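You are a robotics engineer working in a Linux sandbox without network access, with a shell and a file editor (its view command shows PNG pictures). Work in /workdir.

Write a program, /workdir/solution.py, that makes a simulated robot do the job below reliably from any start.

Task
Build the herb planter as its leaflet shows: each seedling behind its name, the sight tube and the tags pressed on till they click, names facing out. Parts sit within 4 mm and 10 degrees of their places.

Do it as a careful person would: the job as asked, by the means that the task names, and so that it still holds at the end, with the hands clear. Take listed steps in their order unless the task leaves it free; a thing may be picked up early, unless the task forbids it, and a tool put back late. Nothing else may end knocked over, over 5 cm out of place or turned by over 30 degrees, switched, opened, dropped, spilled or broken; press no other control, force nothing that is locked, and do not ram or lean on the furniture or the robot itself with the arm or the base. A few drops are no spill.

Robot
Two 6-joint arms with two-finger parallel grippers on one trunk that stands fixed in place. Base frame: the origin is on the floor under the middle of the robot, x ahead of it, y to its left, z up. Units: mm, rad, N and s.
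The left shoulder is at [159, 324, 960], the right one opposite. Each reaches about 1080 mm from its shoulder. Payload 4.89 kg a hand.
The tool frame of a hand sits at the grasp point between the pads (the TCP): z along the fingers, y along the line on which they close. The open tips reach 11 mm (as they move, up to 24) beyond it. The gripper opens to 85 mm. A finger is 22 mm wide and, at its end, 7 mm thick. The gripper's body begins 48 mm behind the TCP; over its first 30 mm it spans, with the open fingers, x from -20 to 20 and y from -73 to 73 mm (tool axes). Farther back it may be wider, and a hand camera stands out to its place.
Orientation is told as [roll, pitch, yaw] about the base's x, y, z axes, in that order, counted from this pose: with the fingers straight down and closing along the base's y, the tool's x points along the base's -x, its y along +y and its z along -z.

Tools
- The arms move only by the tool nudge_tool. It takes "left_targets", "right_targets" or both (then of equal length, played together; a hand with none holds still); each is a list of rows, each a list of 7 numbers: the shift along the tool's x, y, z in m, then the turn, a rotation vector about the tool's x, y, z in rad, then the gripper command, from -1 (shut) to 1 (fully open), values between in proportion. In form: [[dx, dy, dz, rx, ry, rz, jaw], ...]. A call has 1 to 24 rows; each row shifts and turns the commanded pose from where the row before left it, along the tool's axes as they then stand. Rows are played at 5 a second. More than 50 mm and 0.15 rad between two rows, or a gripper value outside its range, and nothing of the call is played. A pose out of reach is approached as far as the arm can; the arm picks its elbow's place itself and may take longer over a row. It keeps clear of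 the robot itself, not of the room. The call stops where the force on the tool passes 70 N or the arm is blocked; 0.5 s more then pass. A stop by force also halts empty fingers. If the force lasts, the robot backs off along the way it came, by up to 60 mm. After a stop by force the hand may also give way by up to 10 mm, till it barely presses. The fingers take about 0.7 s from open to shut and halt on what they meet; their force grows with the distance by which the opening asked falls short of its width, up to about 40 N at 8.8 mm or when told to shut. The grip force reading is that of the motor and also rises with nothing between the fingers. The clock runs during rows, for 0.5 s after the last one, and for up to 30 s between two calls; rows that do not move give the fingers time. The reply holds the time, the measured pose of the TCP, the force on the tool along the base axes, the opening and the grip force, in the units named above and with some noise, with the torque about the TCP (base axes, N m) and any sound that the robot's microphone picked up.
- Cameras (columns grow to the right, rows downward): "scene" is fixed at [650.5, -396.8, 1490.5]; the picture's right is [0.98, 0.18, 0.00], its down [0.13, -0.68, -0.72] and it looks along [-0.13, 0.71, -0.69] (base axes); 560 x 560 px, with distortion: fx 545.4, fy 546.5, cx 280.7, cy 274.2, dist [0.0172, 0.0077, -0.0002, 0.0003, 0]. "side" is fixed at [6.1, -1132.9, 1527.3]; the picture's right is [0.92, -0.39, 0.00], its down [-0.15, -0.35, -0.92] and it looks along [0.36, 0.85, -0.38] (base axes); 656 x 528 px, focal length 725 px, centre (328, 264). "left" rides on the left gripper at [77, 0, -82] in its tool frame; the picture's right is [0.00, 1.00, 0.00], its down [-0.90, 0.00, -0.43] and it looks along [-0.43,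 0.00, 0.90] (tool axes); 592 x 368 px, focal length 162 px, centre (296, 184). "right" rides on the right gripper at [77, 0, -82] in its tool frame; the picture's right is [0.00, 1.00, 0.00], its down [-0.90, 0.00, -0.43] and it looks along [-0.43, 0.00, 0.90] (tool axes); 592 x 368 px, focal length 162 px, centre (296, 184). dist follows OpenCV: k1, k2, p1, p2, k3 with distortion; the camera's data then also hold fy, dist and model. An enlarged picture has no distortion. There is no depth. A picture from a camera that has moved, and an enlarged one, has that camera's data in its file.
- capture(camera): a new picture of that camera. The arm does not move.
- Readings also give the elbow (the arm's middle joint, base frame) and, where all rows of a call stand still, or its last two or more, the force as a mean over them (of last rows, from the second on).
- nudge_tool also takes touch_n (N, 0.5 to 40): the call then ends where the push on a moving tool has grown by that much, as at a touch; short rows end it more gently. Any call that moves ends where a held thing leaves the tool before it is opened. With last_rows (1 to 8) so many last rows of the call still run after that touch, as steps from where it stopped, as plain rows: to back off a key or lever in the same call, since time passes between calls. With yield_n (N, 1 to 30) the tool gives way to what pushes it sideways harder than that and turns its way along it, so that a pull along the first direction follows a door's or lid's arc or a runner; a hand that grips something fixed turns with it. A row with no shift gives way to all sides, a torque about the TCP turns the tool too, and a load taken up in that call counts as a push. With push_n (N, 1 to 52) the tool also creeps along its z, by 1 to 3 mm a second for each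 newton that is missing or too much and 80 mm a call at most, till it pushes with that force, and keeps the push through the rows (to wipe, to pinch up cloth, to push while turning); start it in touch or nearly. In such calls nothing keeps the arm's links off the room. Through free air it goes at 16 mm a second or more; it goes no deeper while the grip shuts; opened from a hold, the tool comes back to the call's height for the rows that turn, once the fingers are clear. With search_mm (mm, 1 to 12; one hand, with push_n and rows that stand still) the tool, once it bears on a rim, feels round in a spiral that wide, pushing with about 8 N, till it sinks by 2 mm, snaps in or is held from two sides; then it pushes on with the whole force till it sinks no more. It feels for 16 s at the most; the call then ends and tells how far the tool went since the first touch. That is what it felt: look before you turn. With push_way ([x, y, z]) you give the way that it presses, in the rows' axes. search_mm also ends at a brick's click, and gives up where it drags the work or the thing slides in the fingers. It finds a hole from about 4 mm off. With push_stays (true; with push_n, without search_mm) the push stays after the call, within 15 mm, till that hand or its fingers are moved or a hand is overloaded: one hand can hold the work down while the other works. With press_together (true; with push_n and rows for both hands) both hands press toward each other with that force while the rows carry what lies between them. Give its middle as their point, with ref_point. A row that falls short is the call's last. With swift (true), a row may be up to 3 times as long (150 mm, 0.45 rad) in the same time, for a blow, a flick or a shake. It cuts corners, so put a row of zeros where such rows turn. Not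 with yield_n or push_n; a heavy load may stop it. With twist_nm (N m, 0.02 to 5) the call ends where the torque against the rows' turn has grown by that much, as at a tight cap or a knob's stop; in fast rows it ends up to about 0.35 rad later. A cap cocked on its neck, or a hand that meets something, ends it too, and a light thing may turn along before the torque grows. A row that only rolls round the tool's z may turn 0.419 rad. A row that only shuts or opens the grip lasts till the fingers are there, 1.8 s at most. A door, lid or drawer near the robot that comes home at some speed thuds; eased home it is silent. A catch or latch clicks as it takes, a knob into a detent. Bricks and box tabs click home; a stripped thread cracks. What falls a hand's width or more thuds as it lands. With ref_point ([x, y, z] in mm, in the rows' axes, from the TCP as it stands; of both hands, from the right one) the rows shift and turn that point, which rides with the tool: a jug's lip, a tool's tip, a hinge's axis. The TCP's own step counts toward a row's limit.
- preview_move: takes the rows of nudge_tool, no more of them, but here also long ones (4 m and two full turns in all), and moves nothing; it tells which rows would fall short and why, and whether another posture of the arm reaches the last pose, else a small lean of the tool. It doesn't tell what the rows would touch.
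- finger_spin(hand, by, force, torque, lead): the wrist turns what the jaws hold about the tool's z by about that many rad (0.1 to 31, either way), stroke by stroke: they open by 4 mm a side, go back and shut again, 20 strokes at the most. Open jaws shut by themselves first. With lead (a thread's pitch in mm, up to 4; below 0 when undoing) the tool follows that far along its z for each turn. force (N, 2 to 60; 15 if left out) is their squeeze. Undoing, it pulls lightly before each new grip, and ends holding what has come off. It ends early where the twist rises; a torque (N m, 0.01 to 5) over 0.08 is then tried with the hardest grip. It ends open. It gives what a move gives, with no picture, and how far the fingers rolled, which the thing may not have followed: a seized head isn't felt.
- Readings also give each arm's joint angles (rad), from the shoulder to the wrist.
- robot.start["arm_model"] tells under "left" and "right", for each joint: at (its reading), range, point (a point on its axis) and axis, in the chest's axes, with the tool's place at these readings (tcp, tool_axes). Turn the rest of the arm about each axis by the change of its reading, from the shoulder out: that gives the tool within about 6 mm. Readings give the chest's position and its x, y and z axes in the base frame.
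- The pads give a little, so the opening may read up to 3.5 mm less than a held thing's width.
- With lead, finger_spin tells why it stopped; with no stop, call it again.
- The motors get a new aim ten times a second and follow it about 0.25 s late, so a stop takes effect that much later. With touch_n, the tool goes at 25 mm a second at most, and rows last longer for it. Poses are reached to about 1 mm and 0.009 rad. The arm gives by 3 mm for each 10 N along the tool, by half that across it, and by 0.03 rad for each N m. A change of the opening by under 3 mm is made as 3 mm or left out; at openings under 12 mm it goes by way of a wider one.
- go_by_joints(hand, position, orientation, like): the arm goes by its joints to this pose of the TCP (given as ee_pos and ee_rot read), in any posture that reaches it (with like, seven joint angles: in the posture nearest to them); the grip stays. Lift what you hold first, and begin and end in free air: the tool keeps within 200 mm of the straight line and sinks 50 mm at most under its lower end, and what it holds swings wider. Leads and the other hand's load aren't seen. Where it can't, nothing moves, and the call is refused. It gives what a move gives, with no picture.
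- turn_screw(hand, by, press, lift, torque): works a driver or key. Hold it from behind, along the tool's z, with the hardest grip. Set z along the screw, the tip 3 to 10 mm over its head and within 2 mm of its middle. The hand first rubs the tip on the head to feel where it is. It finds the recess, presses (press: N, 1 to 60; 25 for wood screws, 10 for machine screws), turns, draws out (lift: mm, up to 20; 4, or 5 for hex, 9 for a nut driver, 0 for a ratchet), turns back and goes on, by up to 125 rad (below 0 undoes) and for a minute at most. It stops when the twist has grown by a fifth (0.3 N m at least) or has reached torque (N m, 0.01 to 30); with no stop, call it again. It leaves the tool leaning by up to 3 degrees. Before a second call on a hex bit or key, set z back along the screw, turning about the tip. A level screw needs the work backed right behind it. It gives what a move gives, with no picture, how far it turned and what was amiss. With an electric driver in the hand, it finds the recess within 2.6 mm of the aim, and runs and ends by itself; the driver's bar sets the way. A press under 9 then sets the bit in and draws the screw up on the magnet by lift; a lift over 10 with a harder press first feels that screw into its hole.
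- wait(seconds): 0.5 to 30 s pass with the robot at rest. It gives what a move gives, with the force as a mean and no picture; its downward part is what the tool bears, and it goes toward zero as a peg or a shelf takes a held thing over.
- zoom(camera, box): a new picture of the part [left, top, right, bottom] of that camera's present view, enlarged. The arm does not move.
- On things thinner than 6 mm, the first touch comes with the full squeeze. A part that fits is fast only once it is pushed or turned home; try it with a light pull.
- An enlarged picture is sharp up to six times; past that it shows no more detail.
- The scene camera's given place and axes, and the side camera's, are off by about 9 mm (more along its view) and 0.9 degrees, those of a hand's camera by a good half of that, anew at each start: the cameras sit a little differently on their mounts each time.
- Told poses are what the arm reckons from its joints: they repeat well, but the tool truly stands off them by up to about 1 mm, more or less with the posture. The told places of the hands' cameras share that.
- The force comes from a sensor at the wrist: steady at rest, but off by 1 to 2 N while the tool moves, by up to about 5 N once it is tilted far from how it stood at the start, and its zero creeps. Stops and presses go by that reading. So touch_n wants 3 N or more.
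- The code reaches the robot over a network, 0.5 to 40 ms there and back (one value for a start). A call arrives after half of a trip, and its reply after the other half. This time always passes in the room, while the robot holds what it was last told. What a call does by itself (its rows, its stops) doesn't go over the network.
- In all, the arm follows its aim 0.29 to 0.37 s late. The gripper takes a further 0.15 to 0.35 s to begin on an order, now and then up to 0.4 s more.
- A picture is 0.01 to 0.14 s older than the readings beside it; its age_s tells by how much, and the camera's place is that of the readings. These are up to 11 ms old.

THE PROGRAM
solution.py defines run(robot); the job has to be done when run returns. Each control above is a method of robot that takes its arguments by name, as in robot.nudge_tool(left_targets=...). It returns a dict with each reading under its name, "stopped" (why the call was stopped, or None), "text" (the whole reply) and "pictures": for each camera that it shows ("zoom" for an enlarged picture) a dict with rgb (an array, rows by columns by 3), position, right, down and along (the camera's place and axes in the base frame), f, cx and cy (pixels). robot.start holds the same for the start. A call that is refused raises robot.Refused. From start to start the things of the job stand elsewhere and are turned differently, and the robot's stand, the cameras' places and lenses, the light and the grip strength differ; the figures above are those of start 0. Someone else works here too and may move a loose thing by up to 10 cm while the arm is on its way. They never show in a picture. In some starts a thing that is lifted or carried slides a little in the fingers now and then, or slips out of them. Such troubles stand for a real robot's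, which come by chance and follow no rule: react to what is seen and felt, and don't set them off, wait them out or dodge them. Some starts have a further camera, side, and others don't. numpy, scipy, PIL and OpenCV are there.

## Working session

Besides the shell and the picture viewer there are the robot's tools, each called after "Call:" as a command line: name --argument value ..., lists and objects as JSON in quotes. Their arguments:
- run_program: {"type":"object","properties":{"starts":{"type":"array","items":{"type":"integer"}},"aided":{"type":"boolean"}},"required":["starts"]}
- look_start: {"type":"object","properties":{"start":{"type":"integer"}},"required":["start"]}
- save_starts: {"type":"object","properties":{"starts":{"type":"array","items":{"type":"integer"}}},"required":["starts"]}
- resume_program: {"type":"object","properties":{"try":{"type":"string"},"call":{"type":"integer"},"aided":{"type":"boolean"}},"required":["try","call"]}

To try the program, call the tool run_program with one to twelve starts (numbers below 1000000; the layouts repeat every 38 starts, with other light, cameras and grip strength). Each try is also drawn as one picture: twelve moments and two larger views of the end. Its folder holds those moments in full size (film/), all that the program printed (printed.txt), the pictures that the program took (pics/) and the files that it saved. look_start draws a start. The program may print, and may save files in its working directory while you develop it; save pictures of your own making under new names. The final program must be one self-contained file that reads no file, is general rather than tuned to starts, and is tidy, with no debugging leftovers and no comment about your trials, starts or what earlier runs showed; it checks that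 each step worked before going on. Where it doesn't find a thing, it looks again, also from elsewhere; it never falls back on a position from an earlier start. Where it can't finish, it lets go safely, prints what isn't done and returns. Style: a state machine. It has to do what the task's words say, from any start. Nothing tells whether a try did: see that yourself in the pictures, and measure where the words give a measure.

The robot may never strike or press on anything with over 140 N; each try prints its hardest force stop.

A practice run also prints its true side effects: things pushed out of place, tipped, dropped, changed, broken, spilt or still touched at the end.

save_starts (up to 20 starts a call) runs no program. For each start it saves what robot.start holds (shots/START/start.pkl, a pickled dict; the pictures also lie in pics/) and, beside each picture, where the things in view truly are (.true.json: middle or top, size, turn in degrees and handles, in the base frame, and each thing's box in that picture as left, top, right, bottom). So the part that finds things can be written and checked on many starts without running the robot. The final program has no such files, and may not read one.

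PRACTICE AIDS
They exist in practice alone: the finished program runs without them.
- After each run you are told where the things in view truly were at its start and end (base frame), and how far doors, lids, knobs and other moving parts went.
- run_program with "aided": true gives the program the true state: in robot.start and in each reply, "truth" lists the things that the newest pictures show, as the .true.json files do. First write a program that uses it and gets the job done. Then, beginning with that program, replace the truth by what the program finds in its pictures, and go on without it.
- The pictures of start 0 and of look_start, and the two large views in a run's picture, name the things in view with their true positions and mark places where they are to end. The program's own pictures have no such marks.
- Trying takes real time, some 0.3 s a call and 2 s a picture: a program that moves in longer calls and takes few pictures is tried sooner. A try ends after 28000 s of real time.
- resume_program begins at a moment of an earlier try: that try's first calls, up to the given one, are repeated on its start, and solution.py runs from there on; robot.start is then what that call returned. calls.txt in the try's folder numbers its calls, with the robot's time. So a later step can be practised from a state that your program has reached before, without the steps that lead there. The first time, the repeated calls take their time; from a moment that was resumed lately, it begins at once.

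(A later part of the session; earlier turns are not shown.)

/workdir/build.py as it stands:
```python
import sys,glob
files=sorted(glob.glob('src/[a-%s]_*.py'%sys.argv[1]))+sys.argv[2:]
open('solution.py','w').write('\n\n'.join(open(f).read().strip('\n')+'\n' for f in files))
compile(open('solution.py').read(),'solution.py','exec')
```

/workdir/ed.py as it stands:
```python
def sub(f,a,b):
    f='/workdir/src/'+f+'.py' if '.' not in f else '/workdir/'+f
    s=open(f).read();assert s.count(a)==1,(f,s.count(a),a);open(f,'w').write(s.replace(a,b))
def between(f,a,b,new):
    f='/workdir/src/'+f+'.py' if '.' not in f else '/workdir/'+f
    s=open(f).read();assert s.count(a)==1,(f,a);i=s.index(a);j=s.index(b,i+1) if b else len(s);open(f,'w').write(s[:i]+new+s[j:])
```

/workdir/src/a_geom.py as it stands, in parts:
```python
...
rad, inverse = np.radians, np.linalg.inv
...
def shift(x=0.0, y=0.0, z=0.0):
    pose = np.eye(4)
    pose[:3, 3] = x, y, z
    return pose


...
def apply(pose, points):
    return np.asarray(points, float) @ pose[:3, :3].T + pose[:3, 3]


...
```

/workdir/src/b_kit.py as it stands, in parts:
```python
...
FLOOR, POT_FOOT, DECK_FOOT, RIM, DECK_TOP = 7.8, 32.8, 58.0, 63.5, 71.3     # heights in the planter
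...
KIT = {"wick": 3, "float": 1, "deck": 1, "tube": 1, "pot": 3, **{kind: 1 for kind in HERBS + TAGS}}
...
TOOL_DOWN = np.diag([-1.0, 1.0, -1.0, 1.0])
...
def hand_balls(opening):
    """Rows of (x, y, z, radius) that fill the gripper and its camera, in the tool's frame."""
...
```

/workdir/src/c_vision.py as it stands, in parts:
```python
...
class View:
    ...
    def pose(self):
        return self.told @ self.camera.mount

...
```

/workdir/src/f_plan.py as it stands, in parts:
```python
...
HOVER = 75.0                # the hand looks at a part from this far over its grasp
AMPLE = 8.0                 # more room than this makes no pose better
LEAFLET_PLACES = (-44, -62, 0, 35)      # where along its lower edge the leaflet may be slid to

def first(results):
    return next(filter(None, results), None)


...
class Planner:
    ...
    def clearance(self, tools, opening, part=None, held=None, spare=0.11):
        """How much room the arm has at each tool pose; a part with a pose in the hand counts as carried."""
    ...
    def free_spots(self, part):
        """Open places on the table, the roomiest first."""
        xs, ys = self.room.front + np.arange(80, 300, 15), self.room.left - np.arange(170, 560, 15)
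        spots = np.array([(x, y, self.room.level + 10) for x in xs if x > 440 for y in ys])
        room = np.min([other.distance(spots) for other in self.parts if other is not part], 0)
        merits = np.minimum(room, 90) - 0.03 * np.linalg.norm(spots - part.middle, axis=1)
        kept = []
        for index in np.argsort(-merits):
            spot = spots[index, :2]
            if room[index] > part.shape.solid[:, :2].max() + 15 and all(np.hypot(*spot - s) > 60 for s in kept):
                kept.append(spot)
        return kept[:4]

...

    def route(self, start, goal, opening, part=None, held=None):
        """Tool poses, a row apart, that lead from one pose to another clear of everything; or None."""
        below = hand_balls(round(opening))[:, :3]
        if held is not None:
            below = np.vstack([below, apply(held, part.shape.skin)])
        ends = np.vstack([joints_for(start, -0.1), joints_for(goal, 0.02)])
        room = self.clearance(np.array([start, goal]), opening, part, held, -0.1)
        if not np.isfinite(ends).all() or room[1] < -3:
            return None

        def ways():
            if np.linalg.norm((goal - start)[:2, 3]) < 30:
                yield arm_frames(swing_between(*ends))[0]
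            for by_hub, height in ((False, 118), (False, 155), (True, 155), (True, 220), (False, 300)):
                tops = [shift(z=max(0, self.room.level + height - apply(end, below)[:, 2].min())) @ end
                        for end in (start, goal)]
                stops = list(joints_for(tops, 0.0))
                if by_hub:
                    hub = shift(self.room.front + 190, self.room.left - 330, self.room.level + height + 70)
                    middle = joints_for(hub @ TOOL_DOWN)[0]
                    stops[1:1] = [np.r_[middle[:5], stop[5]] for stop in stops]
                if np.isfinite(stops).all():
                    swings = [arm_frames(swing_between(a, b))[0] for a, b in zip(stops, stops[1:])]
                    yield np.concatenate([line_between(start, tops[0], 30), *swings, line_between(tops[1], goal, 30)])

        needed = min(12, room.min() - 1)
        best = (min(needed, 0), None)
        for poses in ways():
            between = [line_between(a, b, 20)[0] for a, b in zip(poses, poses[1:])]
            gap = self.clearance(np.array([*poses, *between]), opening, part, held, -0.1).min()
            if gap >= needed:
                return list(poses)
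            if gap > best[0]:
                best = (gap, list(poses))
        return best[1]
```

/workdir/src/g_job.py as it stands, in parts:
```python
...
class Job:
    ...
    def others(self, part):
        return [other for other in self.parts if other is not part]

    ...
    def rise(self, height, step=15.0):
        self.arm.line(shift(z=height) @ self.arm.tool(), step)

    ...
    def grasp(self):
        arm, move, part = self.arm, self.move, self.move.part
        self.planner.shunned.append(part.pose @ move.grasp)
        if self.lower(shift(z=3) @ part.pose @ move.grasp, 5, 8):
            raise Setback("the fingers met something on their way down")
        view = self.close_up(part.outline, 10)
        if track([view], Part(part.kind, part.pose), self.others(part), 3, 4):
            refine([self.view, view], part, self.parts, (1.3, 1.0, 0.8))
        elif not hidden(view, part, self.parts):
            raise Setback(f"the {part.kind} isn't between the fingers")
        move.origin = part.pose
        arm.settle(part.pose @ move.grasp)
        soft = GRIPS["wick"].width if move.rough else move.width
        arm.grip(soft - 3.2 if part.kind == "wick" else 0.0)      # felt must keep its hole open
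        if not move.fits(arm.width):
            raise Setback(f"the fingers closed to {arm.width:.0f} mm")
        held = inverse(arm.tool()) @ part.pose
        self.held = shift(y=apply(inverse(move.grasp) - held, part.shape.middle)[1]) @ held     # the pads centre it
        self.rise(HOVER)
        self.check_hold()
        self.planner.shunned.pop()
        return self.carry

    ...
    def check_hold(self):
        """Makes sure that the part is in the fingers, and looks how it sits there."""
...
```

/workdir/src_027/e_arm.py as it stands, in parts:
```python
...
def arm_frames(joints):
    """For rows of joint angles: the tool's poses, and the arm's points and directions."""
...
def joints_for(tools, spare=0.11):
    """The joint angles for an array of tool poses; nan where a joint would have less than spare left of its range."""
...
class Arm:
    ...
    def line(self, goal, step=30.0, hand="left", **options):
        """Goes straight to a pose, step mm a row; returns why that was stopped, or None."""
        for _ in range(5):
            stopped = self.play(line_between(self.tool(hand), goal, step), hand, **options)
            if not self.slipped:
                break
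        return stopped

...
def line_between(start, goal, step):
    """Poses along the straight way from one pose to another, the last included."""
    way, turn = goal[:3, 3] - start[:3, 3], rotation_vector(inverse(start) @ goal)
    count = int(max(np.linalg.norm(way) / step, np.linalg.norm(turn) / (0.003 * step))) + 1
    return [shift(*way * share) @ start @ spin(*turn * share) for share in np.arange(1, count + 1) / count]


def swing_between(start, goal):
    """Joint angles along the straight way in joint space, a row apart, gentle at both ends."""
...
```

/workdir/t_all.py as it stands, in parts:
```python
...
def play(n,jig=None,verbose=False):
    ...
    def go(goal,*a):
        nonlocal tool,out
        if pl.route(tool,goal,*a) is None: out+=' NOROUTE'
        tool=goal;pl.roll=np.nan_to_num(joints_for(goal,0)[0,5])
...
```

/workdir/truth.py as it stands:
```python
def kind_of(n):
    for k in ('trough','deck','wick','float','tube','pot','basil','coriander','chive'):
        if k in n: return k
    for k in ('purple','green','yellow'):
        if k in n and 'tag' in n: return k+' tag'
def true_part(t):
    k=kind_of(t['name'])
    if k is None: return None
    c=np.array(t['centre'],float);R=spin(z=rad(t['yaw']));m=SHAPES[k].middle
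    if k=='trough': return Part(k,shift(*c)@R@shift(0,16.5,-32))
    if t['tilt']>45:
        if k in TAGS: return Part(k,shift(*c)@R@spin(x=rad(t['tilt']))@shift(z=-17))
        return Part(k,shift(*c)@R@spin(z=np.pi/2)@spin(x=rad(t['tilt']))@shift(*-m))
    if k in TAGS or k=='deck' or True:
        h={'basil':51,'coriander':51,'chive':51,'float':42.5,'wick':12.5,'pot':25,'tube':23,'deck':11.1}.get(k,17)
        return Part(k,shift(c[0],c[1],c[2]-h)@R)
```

```bash
cd /workdir && cp -r src src_029 && python3 - <<'E'
from ed import *
between('f_plan',"    def route(self, start, goal","",'''    def route(self, start, goal, opening, part=None, held=None):
        """Tool poses, a row apart, that lead from one pose to another clear of everything; or None.

        While every part's place is known, a load is carried low, so that it can't fall far."""
        below = hand_balls(round(opening))[:, :3]
        if held is not None:
            below = np.vstack([below, apply(held, part.shape.skin)])
        ends = np.vstack([joints_for(start, -0.1), joints_for(goal, 0.02)])
        room = self.clearance(np.array([start, goal]), opening, part, held, -0.1)
        if not np.isfinite(ends).all() or room[1] < -3:
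            return None
        low = LOW_WAYS if held is not None and len(self.parts) > sum(KIT.values()) else []

        def gap_along(poses):
            between = [line_between(a, b, 20)[0] for a, b in zip(poses, poses[1:])]
            return self.clearance(np.array([*poses, *between]), opening, part, held, -0.1).min()

        def ways():
            if np.linalg.norm((goal - start)[:2, 3]) < 30:
                direct = arm_frames(swing_between(*ends))[0]
                heights = [apply(pose, below)[:, 2].min() for pose in (start, *direct)]
                if min(heights) > min(heights[0], heights[-1], self.room.level + 20) - 3:
                    yield direct
            for height, by_hub in low + HIGH_WAYS:
                tops = [shift(z=max(0, self.room.level + height - apply(end, below)[:, 2].min())) @ end
                        for end in (start, goal)]
                stops = list(joints_for(tops, 0.0))
                if by_hub:
                    hub = shift(self.room.front + 190, self.room.left - 330, self.room.level + height + 70)
                    middle = joints_for(hub @ TOOL_DOWN)[0]
                    stops[1:1] = [np.r_[middle[:5], stop[5]] for stop in stops]
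                if np.isfinite(stops).all():
                    swing = np.concatenate([arm_frames(swing_between(a, b))[0] for a, b in zip(stops, stops[1:])])
                    level_part = np.array([tops[0], *swing])
                    if (height, by_hub) not in low or min(gap_along(level_part), gap_along(shift(z=-18) @ level_part) + 12) > 15:
                        yield np.concatenate([line_between(start, tops[0], 30), swing, line_between(tops[1], goal, 30)])

        needed = min(12, room.min() - 1)
        best = (min(needed, 0), None)
        for poses in ways():
            gap = gap_along(poses)
            if gap >= needed:
                return list(poses)
            if gap > best[0]:
                best = (gap, list(poses))
        return best[1]
''')
sub('f_plan',"""                    level_part = np.array([tops[0], *swing])
                    if (height, by_hub) not in low or min(gap_along(level_part), gap_along(shift(z=-18) @ level_part) + 12) > 15:
""","""                    if (height, by_hub) in HIGH_WAYS or roomy(np.array([tops[0], *swing])):
""")
sub('f_plan',"""        def ways():
""","""        def roomy(poses):
            return gap_along(poses) > 15 and gap_along(shift(z=-18) @ poses) > 3

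        def ways():
""")
sub('f_plan',"""LEAFLET_PLACES = (""","""LOW_WAYS = [(30, False), (45, False), (65, False), (90, False)]     # the height kept, and whether by the table's middle
HIGH_WAYS = [(118, False), (155, False), (155, True), (220, True), (300, False)]
LEAFLET_PLACES = (""")
sub('f_plan','''"""Open places on the table, the roomiest first."""''','''"""Open places on the table, first those that are roomy, near the part and away from the edge."""''')
sub('f_plan',"""        merits = np.minimum(room, 90) - 0.03 * np.linalg.norm(spots - part.middle, axis=1)
""","""        merits = np.minimum(room, 90) - 0.03 * np.linalg.norm(spots - part.middle, axis=1) \\
            + 0.25 * np.minimum(spots[:, 0] - self.room.front, 170)
""")
sub('g_job',"""        self.rise(HOVER)
        self.check_hold()""","""        self.rise(30, 10)
        self.check_hold()""")
E
cat t_all.py
```

```text
# plays the planner through whole layouts, with ideal execution
import time
exec(open("t_world.py").read().rsplit("if __name__",1)[0])
R=rooms()
def play(n,jig=None,verbose=False):
    room,parts=layout(n,R);room.leaflet_home=room.leaflet
    tr=[p for p in parts if p.kind=='trough'][0];pl=Planner(room,parts);seated=[tr];out='';t0=time.time()
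    if jig: jig(room,parts)
    tool=shift(room.front+300,room.left-300,990)@TOOL_DOWN
    def go(goal,*a):
        nonlocal tool,out
        if pl.route(tool,goal,*a) is None: out+=' NOROUTE'
        tool=goal;pl.roll=np.nan_to_num(joints_for(goal,0)[0,5])
    def slide(m):
        nonlocal out
        go(m.start@shift(z=-HOVER),0);room.leaflet=room.leaflet@shift(y=m.way);out+=' SHOVE%.0f'%m.way
    for st in STEPS:
        for k in range(9):
            loose=[p for p in parts if p not in seated];c=[p for p in loose if p.kind==st.kind]
            if not c: out+=' (no %s)'%st.kind;break
            if st.kind in TAGS and c[0].upright:
                v=pl.viewpoint(c[0].middle,heading(c[0].pose[:3,1])+np.array([0,np.pi,.5,-.5,np.pi+.5,np.pi-.5]),c[0])
                if v is None: out+=' NOVIEW'
                else: go(v,85)
            m=pl.next_move(c,loose,st,tr.pose@st.seat)
            if m is None: return out+' STUCK at '+st.kind
            if isinstance(m,Shove): slide(m);continue
            go(shift(z=HOVER)@m.part.pose@m.grasp,m.opening);go(shift(z=28+st.lead*m.final)@m.goal@m.grasp,m.width,m.part,inverse(m.grasp))
            if room.headroom<70: out+=' low'
            if m.part.kind!=st.kind: out+=' [%s for %s]'%(m.part.kind,st.kind)
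            elif not m.final: out+=' '+st.kind[0]+('u' if m.goal[2,2]>.9 else 'l')
            if m.merit<-1: out+=' %s%.0f'%(m.part.kind,m.merit)
            m.part.pose=m.goal;tool=shift(z=HOVER)@m.goal@m.grasp
            if m.final: seated.append(m.part);break
        else: return out+' LOOP '+st.kind
    m=pl.shove(0)
    if m: slide(m)
    if abs((inverse(room.leaflet)@room.leaflet_home)[1,3])>9: out+=' NOT BACK'
    for x in (-60,60):
        if pl.viewpoint(apply(tr.pose,(x,-25,50)),heading(tr.pose[:3,1])+np.array([0,.4,-.4,.9,-.9,1.5,-1.5]),distances=(125,160)) is None: out+=' NOINSPECT'
    return out+' ok %.0fs'%(time.time()-t0)
if __name__=='__main__':
    for n in map(int,sys.argv[1:]): print(n,play(n),flush=True)
```

```bash
cd /workdir && python3 - <<'E'
from ed import *
sub('t_all.py',"""        if pl.route(tool,goal,*a) is None: out+=' NOROUTE'
""","""        r=pl.route(tool,goal,*a)
        if r is None: out+=' NOROUTE'
        elif len(a)>1: HS.append(int(max(apply(T@a[2],a[1].shape.skin)[:,2].min() for T in r)-room.level))
""")
sub('t_all.py',"go(shift(z=HOVER)@m.part.pose@m.grasp,m.opening);go(shift(z=28+st.lead*m.final)@m.goal@m.grasp,m.width,m.part,inverse(m.grasp))","go(shift(z=HOVER)@m.part.pose@m.grasp,m.opening);tool=shift(z=30)@m.part.pose@m.grasp;go(shift(z=max(28+st.lead,room.level+RIM+12-m.goal[2,3]) if m.final else 28)@m.goal@m.grasp,m.width,m.part,inverse(m.grasp))")
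sub('t_all.py',"for n in map(int,sys.argv[1:]): print(n,play(n),flush=True)","for n in map(int,sys.argv[1:]): HS=[];print(n,play(n),HS,flush=True)")
E
(timeout 560 python3 t_all.py $(seq 0 2 37) > /tmp/a0.txt &  timeout 560 python3 t_all.py $(seq 1 2 37) > /tmp/a1.txt; wait); cat /tmp/a0.txt /tmp/a1.txt | sort -n | tr -d ','
```

```text
0  wu pu pot-2 pu gu yu ok 23s [101 118 118 119 118 120 120 99 155 155 99 110 156 133 45 157 155 161 32 180]
1  tl tu pu pu yu ok 25s [100 125 97 90 121 30 118 120 99 155 118 125 155 155 157 155 155 75 90 75]
2  [chive for pot] SHOVE-44 yu SHOVE44 ok 26s [107 103 90 155 120 120 101 118 141 169 155 155 162 75 75 118 75]
3  tu gl gu yu ok 24s [92 108 121 103 121 65 120 99 118 118 156 155 158 75 30 155 90 65 75]
4  deck-1 tu pl pu yu ok 26s [96 98 97 110 120 118 120 118 118 118 155 156 159 30 155 75 75 65 75]
5  wu tu yl yu ok 22s [104 91 118 92 97 120 118 120 119 118 118 156 156 155 75 75 35 118 75]
6  tu ok 19s [129 124 119 99 120 186 120 99 118 118 110 155 157 75 118 75]
7  float-6 pu yu ok 23s [97 100 90 118 120 120 99 159 118 155 156 155 90 75 75 155 75]
8  SHOVE-44 pu yl yu SHOVE44 ok 23s [93 99 90 104 120 120 99 119 155 155 155 161 45 90 75 31 118 75]
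9  tu SHOVE-44 SHOVE44 ok 22s [105 120 125 123 120 65 120 99 118 155 155 157 155 75 75 128]
10  tl tu pu gu yu ok 24s [97 103 120 102 120 118 45 120 118 119 118 118 156 110 155 155 118 75 118 75]
11  pl pu gl gu yu ok 24s [105 92 118 116 120 120 99 118 118 155 155 159 33 155 155 30 185 75 90 75]
12  tl tu pu purple tag-1 yu ok 23s [98 90 102 93 120 45 118 120 118 99 118 155 119 159 155 155 75 33 75]
13  tl tu pl pu yu ok 24s [100 121 94 95 120 30 118 120 118 118 118 155 156 156 30 155 178 75 118 75]
14  wu deck-1 tu SHOVE-44 yl yu SHOVE44 ok 24s [95 127 118 127 114 120 118 120 118 118 158 156 155 156 75 75 34 185 75]
15  tl tu SHOVE-44 pu gu yl yu SHOVE44 ok 26s [104 108 138 123 120 90 29 120 99 118 169 156 155 156 120 75 65 75 30 118 75]
16  wu wick-2 tu pu gu yu ok 20s [97 187 118 90 118 120 65 120 99 159 118 155 156 162 118 118 155 155 155 155]
17  tu pu yu ok 20s [92 121 90 115 120 118 120 164 118 118 155 156 157 65 75 75 155 90]
18  wu tl tu pu gu yu ok 21s [183 119 118 91 102 120 31 118 120 118 118 118 155 155 155 45 75 155 118 65 75]
19  gl gu yu ok 22s [128 90 123 94 120 120 99 118 164 118 155 156 75 45 155 155 90 75]
20  tu yu ok 22s [95 140 98 93 120 118 120 159 118 118 155 155 156 75 75 118 118]
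21  tu pot-1 pu yu ok 24s [91 95 125 90 120 90 120 99 118 118 155 155 161 118 155 75 122 90]
22  pu ok 21s [98 104 98 118 120 120 99 118 118 155 155 156 118 75 155 130]
23  wu wick-2 tl tu gu ok 23s [96 102 136 98 90 120 118 118 120 118 118 118 155 156 155 75 65 75 75]
24  pu ok 21s [90 123 133 107 120 120 118 118 118 155 155 155 118 75 75 75]
25  tl tu yl yu ok 23s [91 90 119 106 120 30 118 120 99 118 118 155 155 160 75 75 31 118 75]
26  tl tu pl pu yu ok 24s [129 100 118 96 120 118 118 120 99 118 155 155 155 155 31 65 75 75 155 75]
27  tl tu pl pu yu ok 26s [106 92 111 97 120 30 45 120 99 118 118 155 155 156 66 118 75 75 32 75]
28  tu pot-6 pl pu yu ok 24s [104 100 94 109 120 65 120 99 118 118 155 155 111 45 65 75 75 155 118]
29  tl tu pl pu yu ok 23s [106 118 102 118 120 119 89 120 99 130 118 118 156 158 68 155 155 75 45 75]
30  tu gu green tag-2 yl yu ok 23s [92 103 90 90 120 118 120 99 119 118 155 119 158 124 30 75 34 155 118]
31  pot-2 pu gu yu ok 20s [118 90 122 111 120 120 163 118 118 156 157 124 90 75 118 75 45 75]
32  [pot for wick] wu wick-12 tu yu ok 28s [92 105 104 118 90 102 120 118 120 99 118 118 155 155 156 75 75 89 75]
33  tu SHOVE-44 yu SHOVE44 ok 26s [95 97 119 97 120 65 120 156 118 161 110 156 158 75 75 118 75]
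34  wu SHOVE-44 pu purple tag-1 yl NOROUTE yu SHOVE44 ok 24s [96 129 120 90 126 120 120 119 118 160 155 156 157 118 75 75 32 75]
35  tl tu SHOVE-44 pu pot-1 pu yu SHOVE44 ok 27s [104 103 96 105 120 30 118 120 99 120 118 122 119 155 155 45 75 75 31 75]
36  wu tl tu gu yu ok 25s [91 90 118 90 101 120 30 118 120 99 118 118 155 155 157 75 65 75 90 75]
37  tl tu ok 21s [103 125 104 90 120 30 45 120 165 119 118 156 155 161 75 75 128]
```

```bash
cd /workdir && python3 - <<'E'
from ed import *
between('e_arm',"def swing_between(","",'''def swing_between(start, goal, straight=False):
    """Tool poses, a row apart and gentle at both ends, as the joints turn evenly from some angles to others.

    If straight, the tool turns like that but keeps to a line."""
    tools = arm_frames(np.linspace(start, goal, 12))[0]
    steps = inverse(tools[:-1]) @ tools[1:]
    way = np.linalg.norm(steps[:, :3, 3], axis=1).max() * 11
    turn = Rotation.from_matrix(steps[:, :3, :3]).magnitude().max() * 11
    count = int(max(way / 42, turn / 0.13)) + 1
    shares = np.cumsum([0.5] + [1.0] * (count - 1) + [0.5])[:, None] / count
    poses = arm_frames(start + shares * (goal - start))[0]
    if straight:
        poses[:, :3, 3] = tools[0, :3, 3] + shares * (tools[-1] - tools[0])[:3, 3]
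    return poses
''')
between('f_plan',"    def route(self, start, goal","",'''    def route(self, start, goal, opening, part=None, held=None):
        """Tool poses, a row apart, that lead from one pose to another clear of everything; or None.

        While every part's place is known, a load is carried low, so that it can't fall far."""
        below = hand_balls(round(opening))[:, :3]
        if held is not None:
            below = np.vstack([below, apply(held, part.shape.skin)])
        ends = np.vstack([joints_for(start, -0.1), joints_for(goal, 0.02)])
        room = self.clearance(np.array([start, goal]), opening, part, held, -0.1)
        if not np.isfinite(ends).all() or room[1] < -3:
            return None

        def height_of(pose):
            return apply(pose, below)[:, 2].min() - self.room.level

        def gap_along(poses, spare=-0.1):
            between = [line_between(a, b, 20)[0] for a, b in zip(poses, poses[1:])]
            return self.clearance(np.array([*poses, *between]), opening, part, held, spare).min()

        def over(height, low=False, by_hub=False):
            tops = [shift(z=max(0, height - height_of(end))) @ end for end in (start, goal)]
            stops = list(joints_for(tops, 0.0))
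            if by_hub:
                hub = shift(self.room.front + 190, self.room.left - 330, self.room.level + height + 70)
                middle = joints_for(hub @ TOOL_DOWN)[0]
                stops[1:1] = [np.r_[middle[:5], stop[5]] for stop in stops]
            if np.isfinite(stops).all():
                swing = np.concatenate([swing_between(a, b, low) for a, b in zip(stops, stops[1:])])
                if not low or gap_along([tops[0], *swing], 0.02) > 12 and min(map(height_of, swing)) > 18:
                    yield [*line_between(start, tops[0], 30), *swing, *line_between(tops[1], goal, 30)]

        def ways():
            if np.linalg.norm((goal - start)[:2, 3]) < 30:
                direct = swing_between(*ends)
                if min(map(height_of, direct)) > min(height_of(start), height_of(goal), 20) - 3:
                    yield list(direct)
            if held is not None and len(self.parts) > sum(KIT.values()):
                for height in (30, 45, 60, 80, 100, 118):
                    yield from over(height, low=True)
            for height, by_hub in ((118, False), (155, False), (155, True), (220, True), (300, False)):
                yield from over(height, by_hub=by_hub)

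        needed = min(12, room.min() - 1)
        best = (min(needed, 0), None)
        for poses in ways():
            gap = gap_along(poses)
            if gap >= needed:
                return poses
            if gap > best[0]:
                best = (gap, poses)
        return best[1]
''')
between('f_plan',"LOW_WAYS = ","LEAFLET_PLACES = (","")
E
(timeout 560 python3 t_all.py $(seq 0 2 19) 34 > /tmp/a0.txt &  timeout 560 python3 t_all.py $(seq 1 2 19) > /tmp/a1.txt; wait); cat /tmp/a0.txt /tmp/a1.txt | sort -n | tr -d ','
```

```text
0  wu pu pot-2 pu gu yu ok 25s [80 118 60 80 118 120 120 99 155 155 99 110 156 133 45 157 45 161 30 180]
1  tl tu pu pu yu ok 25s [80 125 80 80 120 30 45 120 99 100 118 99 118 155 157 45 75 75 45 75]
2  [chive for pot] SHOVE-44 yu SHOVE44 ok 26s [80 80 80 155 120 120 99 100 141 169 110 155 162 75 75 45 75]
3  tu gl gu yu ok 24s [80 80 121 80 120 80 120 99 118 100 156 155 158 75 30 44 75 45 75]
4  deck-1 tu pl pu yu ok 27s [80 80 80 80 120 30 120 118 118 100 155 156 159 45 45 75 75 45 75]
5  wu tu yl yu ok 23s [80 80 118 80 80 120 30 120 119 100 118 156 156 155 75 75 30 30 75]
6  tu ok 20s [80 124 119 80 120 186 120 99 118 118 110 155 157 75 75 75]
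7  float-6 pu yu ok 25s [80 80 80 118 120 120 99 159 100 155 156 155 60 75 75 45 75]
8  SHOVE-44 pu yl yu SHOVE44 ok 24s [80 80 80 80 120 120 99 100 100 110 155 161 45 75 75 30 30 75]
9  tu SHOVE-44 SHOVE44 ok 23s [80 80 80 123 120 30 120 99 100 118 110 157 155 75 75 128]
10  tl tu pu gu yu ok 24s [80 100 120 80 120 118 30 120 118 100 118 110 156 128 45 75 45 75 45 75]
11  pl pu gl gu yu ok 24s [80 80 118 80 120 120 99 100 118 110 155 159 30 45 118 30 45 75 60 75]
12  tl tu pu purple tag-1 yu ok 23s [80 80 80 80 120 30 45 120 118 99 100 155 119 159 45 155 75 30 75]
13  tl tu pl pu yu ok 24s [80 80 80 80 120 30 45 120 118 100 100 155 156 156 30 45 178 75 45 75]
14  wu deck-1 tu SHOVE-44 yl yu SHOVE44 ok 26s [80 127 60 80 80 120 30 120 99 118 118 118 155 156 75 75 30 45 75]
15  tl tu SHOVE-44 pu gu yl yu SHOVE44 ok 27s [80 80 80 80 120 80 29 120 99 100 118 110 155 156 120 75 60 75 30 45 75]
16  wu wick-2 tu pu gu yu ok 23s [80 187 80 80 118 120 30 120 99 159 100 155 156 162 30 75 45 155 45 155]
17  tu pu yu ok 21s [80 80 80 80 120 118 120 99 118 118 110 156 157 45 75 75 45 75]
18  wu tl tu pu gu yu ok 23s [80 119 118 80 80 120 30 30 120 118 118 118 155 155 155 45 75 45 75 45 75]
19  gl gu yu ok 22s [80 80 80 80 120 120 99 100 118 110 155 156 75 30 45 80 45 75]
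34  wu SHOVE-44 pu purple tag-1 yl yu SHOVE44 ok 17s [80 80 120 80 80 120 120 119 118 160 110 156 157 45 75 75 30 45 75]
```

```bash
cd /workdir && (timeout 560 python3 t_all.py $(seq 20 2 37) > /tmp/a0.txt &  timeout 560 python3 t_all.py $(seq 21 2 37) > /tmp/a1.txt; wait); cat /tmp/a0.txt /tmp/a1.txt | sort -n | tr -d ','; python3 build.py g truth.py dev.py
```

```text
20  tu yu ok 25s [80 80 80 80 120 118 120 99 118 118 155 155 156 75 75 45 75]
21  tu pot-1 pu yu ok 26s [80 80 125 80 120 30 120 99 100 100 155 155 161 30 80 75 122 75]
22  pu ok 23s [80 80 80 118 120 120 99 118 100 155 155 156 60 75 100 75]
23  wu wick-2 tl tu gu ok 24s [80 80 136 80 80 120 118 30 120 118 100 118 155 156 155 75 59 75 75]
24  pu ok 22s [80 123 133 80 120 120 99 100 100 110 155 155 45 75 75 75]
25  tl tu yl yu ok 25s [80 80 119 80 120 30 30 120 99 100 100 155 155 160 75 75 30 30 75]
26  tl tu pl pu yu ok 24s [100 80 118 80 120 118 30 120 99 118 155 118 155 155 30 45 75 75 45 75]
27  tl tu pl pu yu ok 24s [80 80 80 80 120 30 30 120 99 100 100 110 155 156 60 30 75 75 30 75]
28  tu pot-6 pl pu yu ok 23s [80 80 80 80 120 30 120 99 118 100 110 155 124 45 45 75 75 45 75]
29  tl tu pl pu yu ok 23s [80 80 80 118 120 119 30 120 99 99 118 110 156 158 45 45 80 75 45 75]
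30  tu gu green tag-2 yl yu ok 22s [80 80 80 80 120 61 120 99 119 118 155 119 158 75 30 75 30 44 100]
31  pot-2 pu gu yu ok 20s [80 80 80 80 120 120 163 100 118 156 157 124 45 75 30 75 45 75]
32  [pot for wick] wu wick-12 tu yu ok 26s [80 80 80 118 80 80 120 30 120 99 100 118 155 155 156 75 75 60 75]
33  tu SHOVE-44 yu SHOVE44 ok 24s [80 80 119 80 120 30 120 156 100 161 110 156 158 75 75 45 75]
34  wu SHOVE-44 pu purple tag-1 yl yu SHOVE44 ok 23s [80 80 120 80 80 120 120 119 118 160 110 156 157 45 75 75 30 45 75]
35  tl tu SHOVE-44 pu pot-1 pu yu SHOVE44 ok 26s [80 80 80 80 120 30 45 120 99 100 118 99 110 155 155 45 75 75 30 75]
36  wu tl tu gu yu ok 23s [80 80 118 80 80 120 30 45 120 99 100 100 155 155 157 75 45 75 45 75]
37  tl tu ok 20s [80 125 80 80 120 30 31 120 99 119 118 156 110 161 75 75 128]
```

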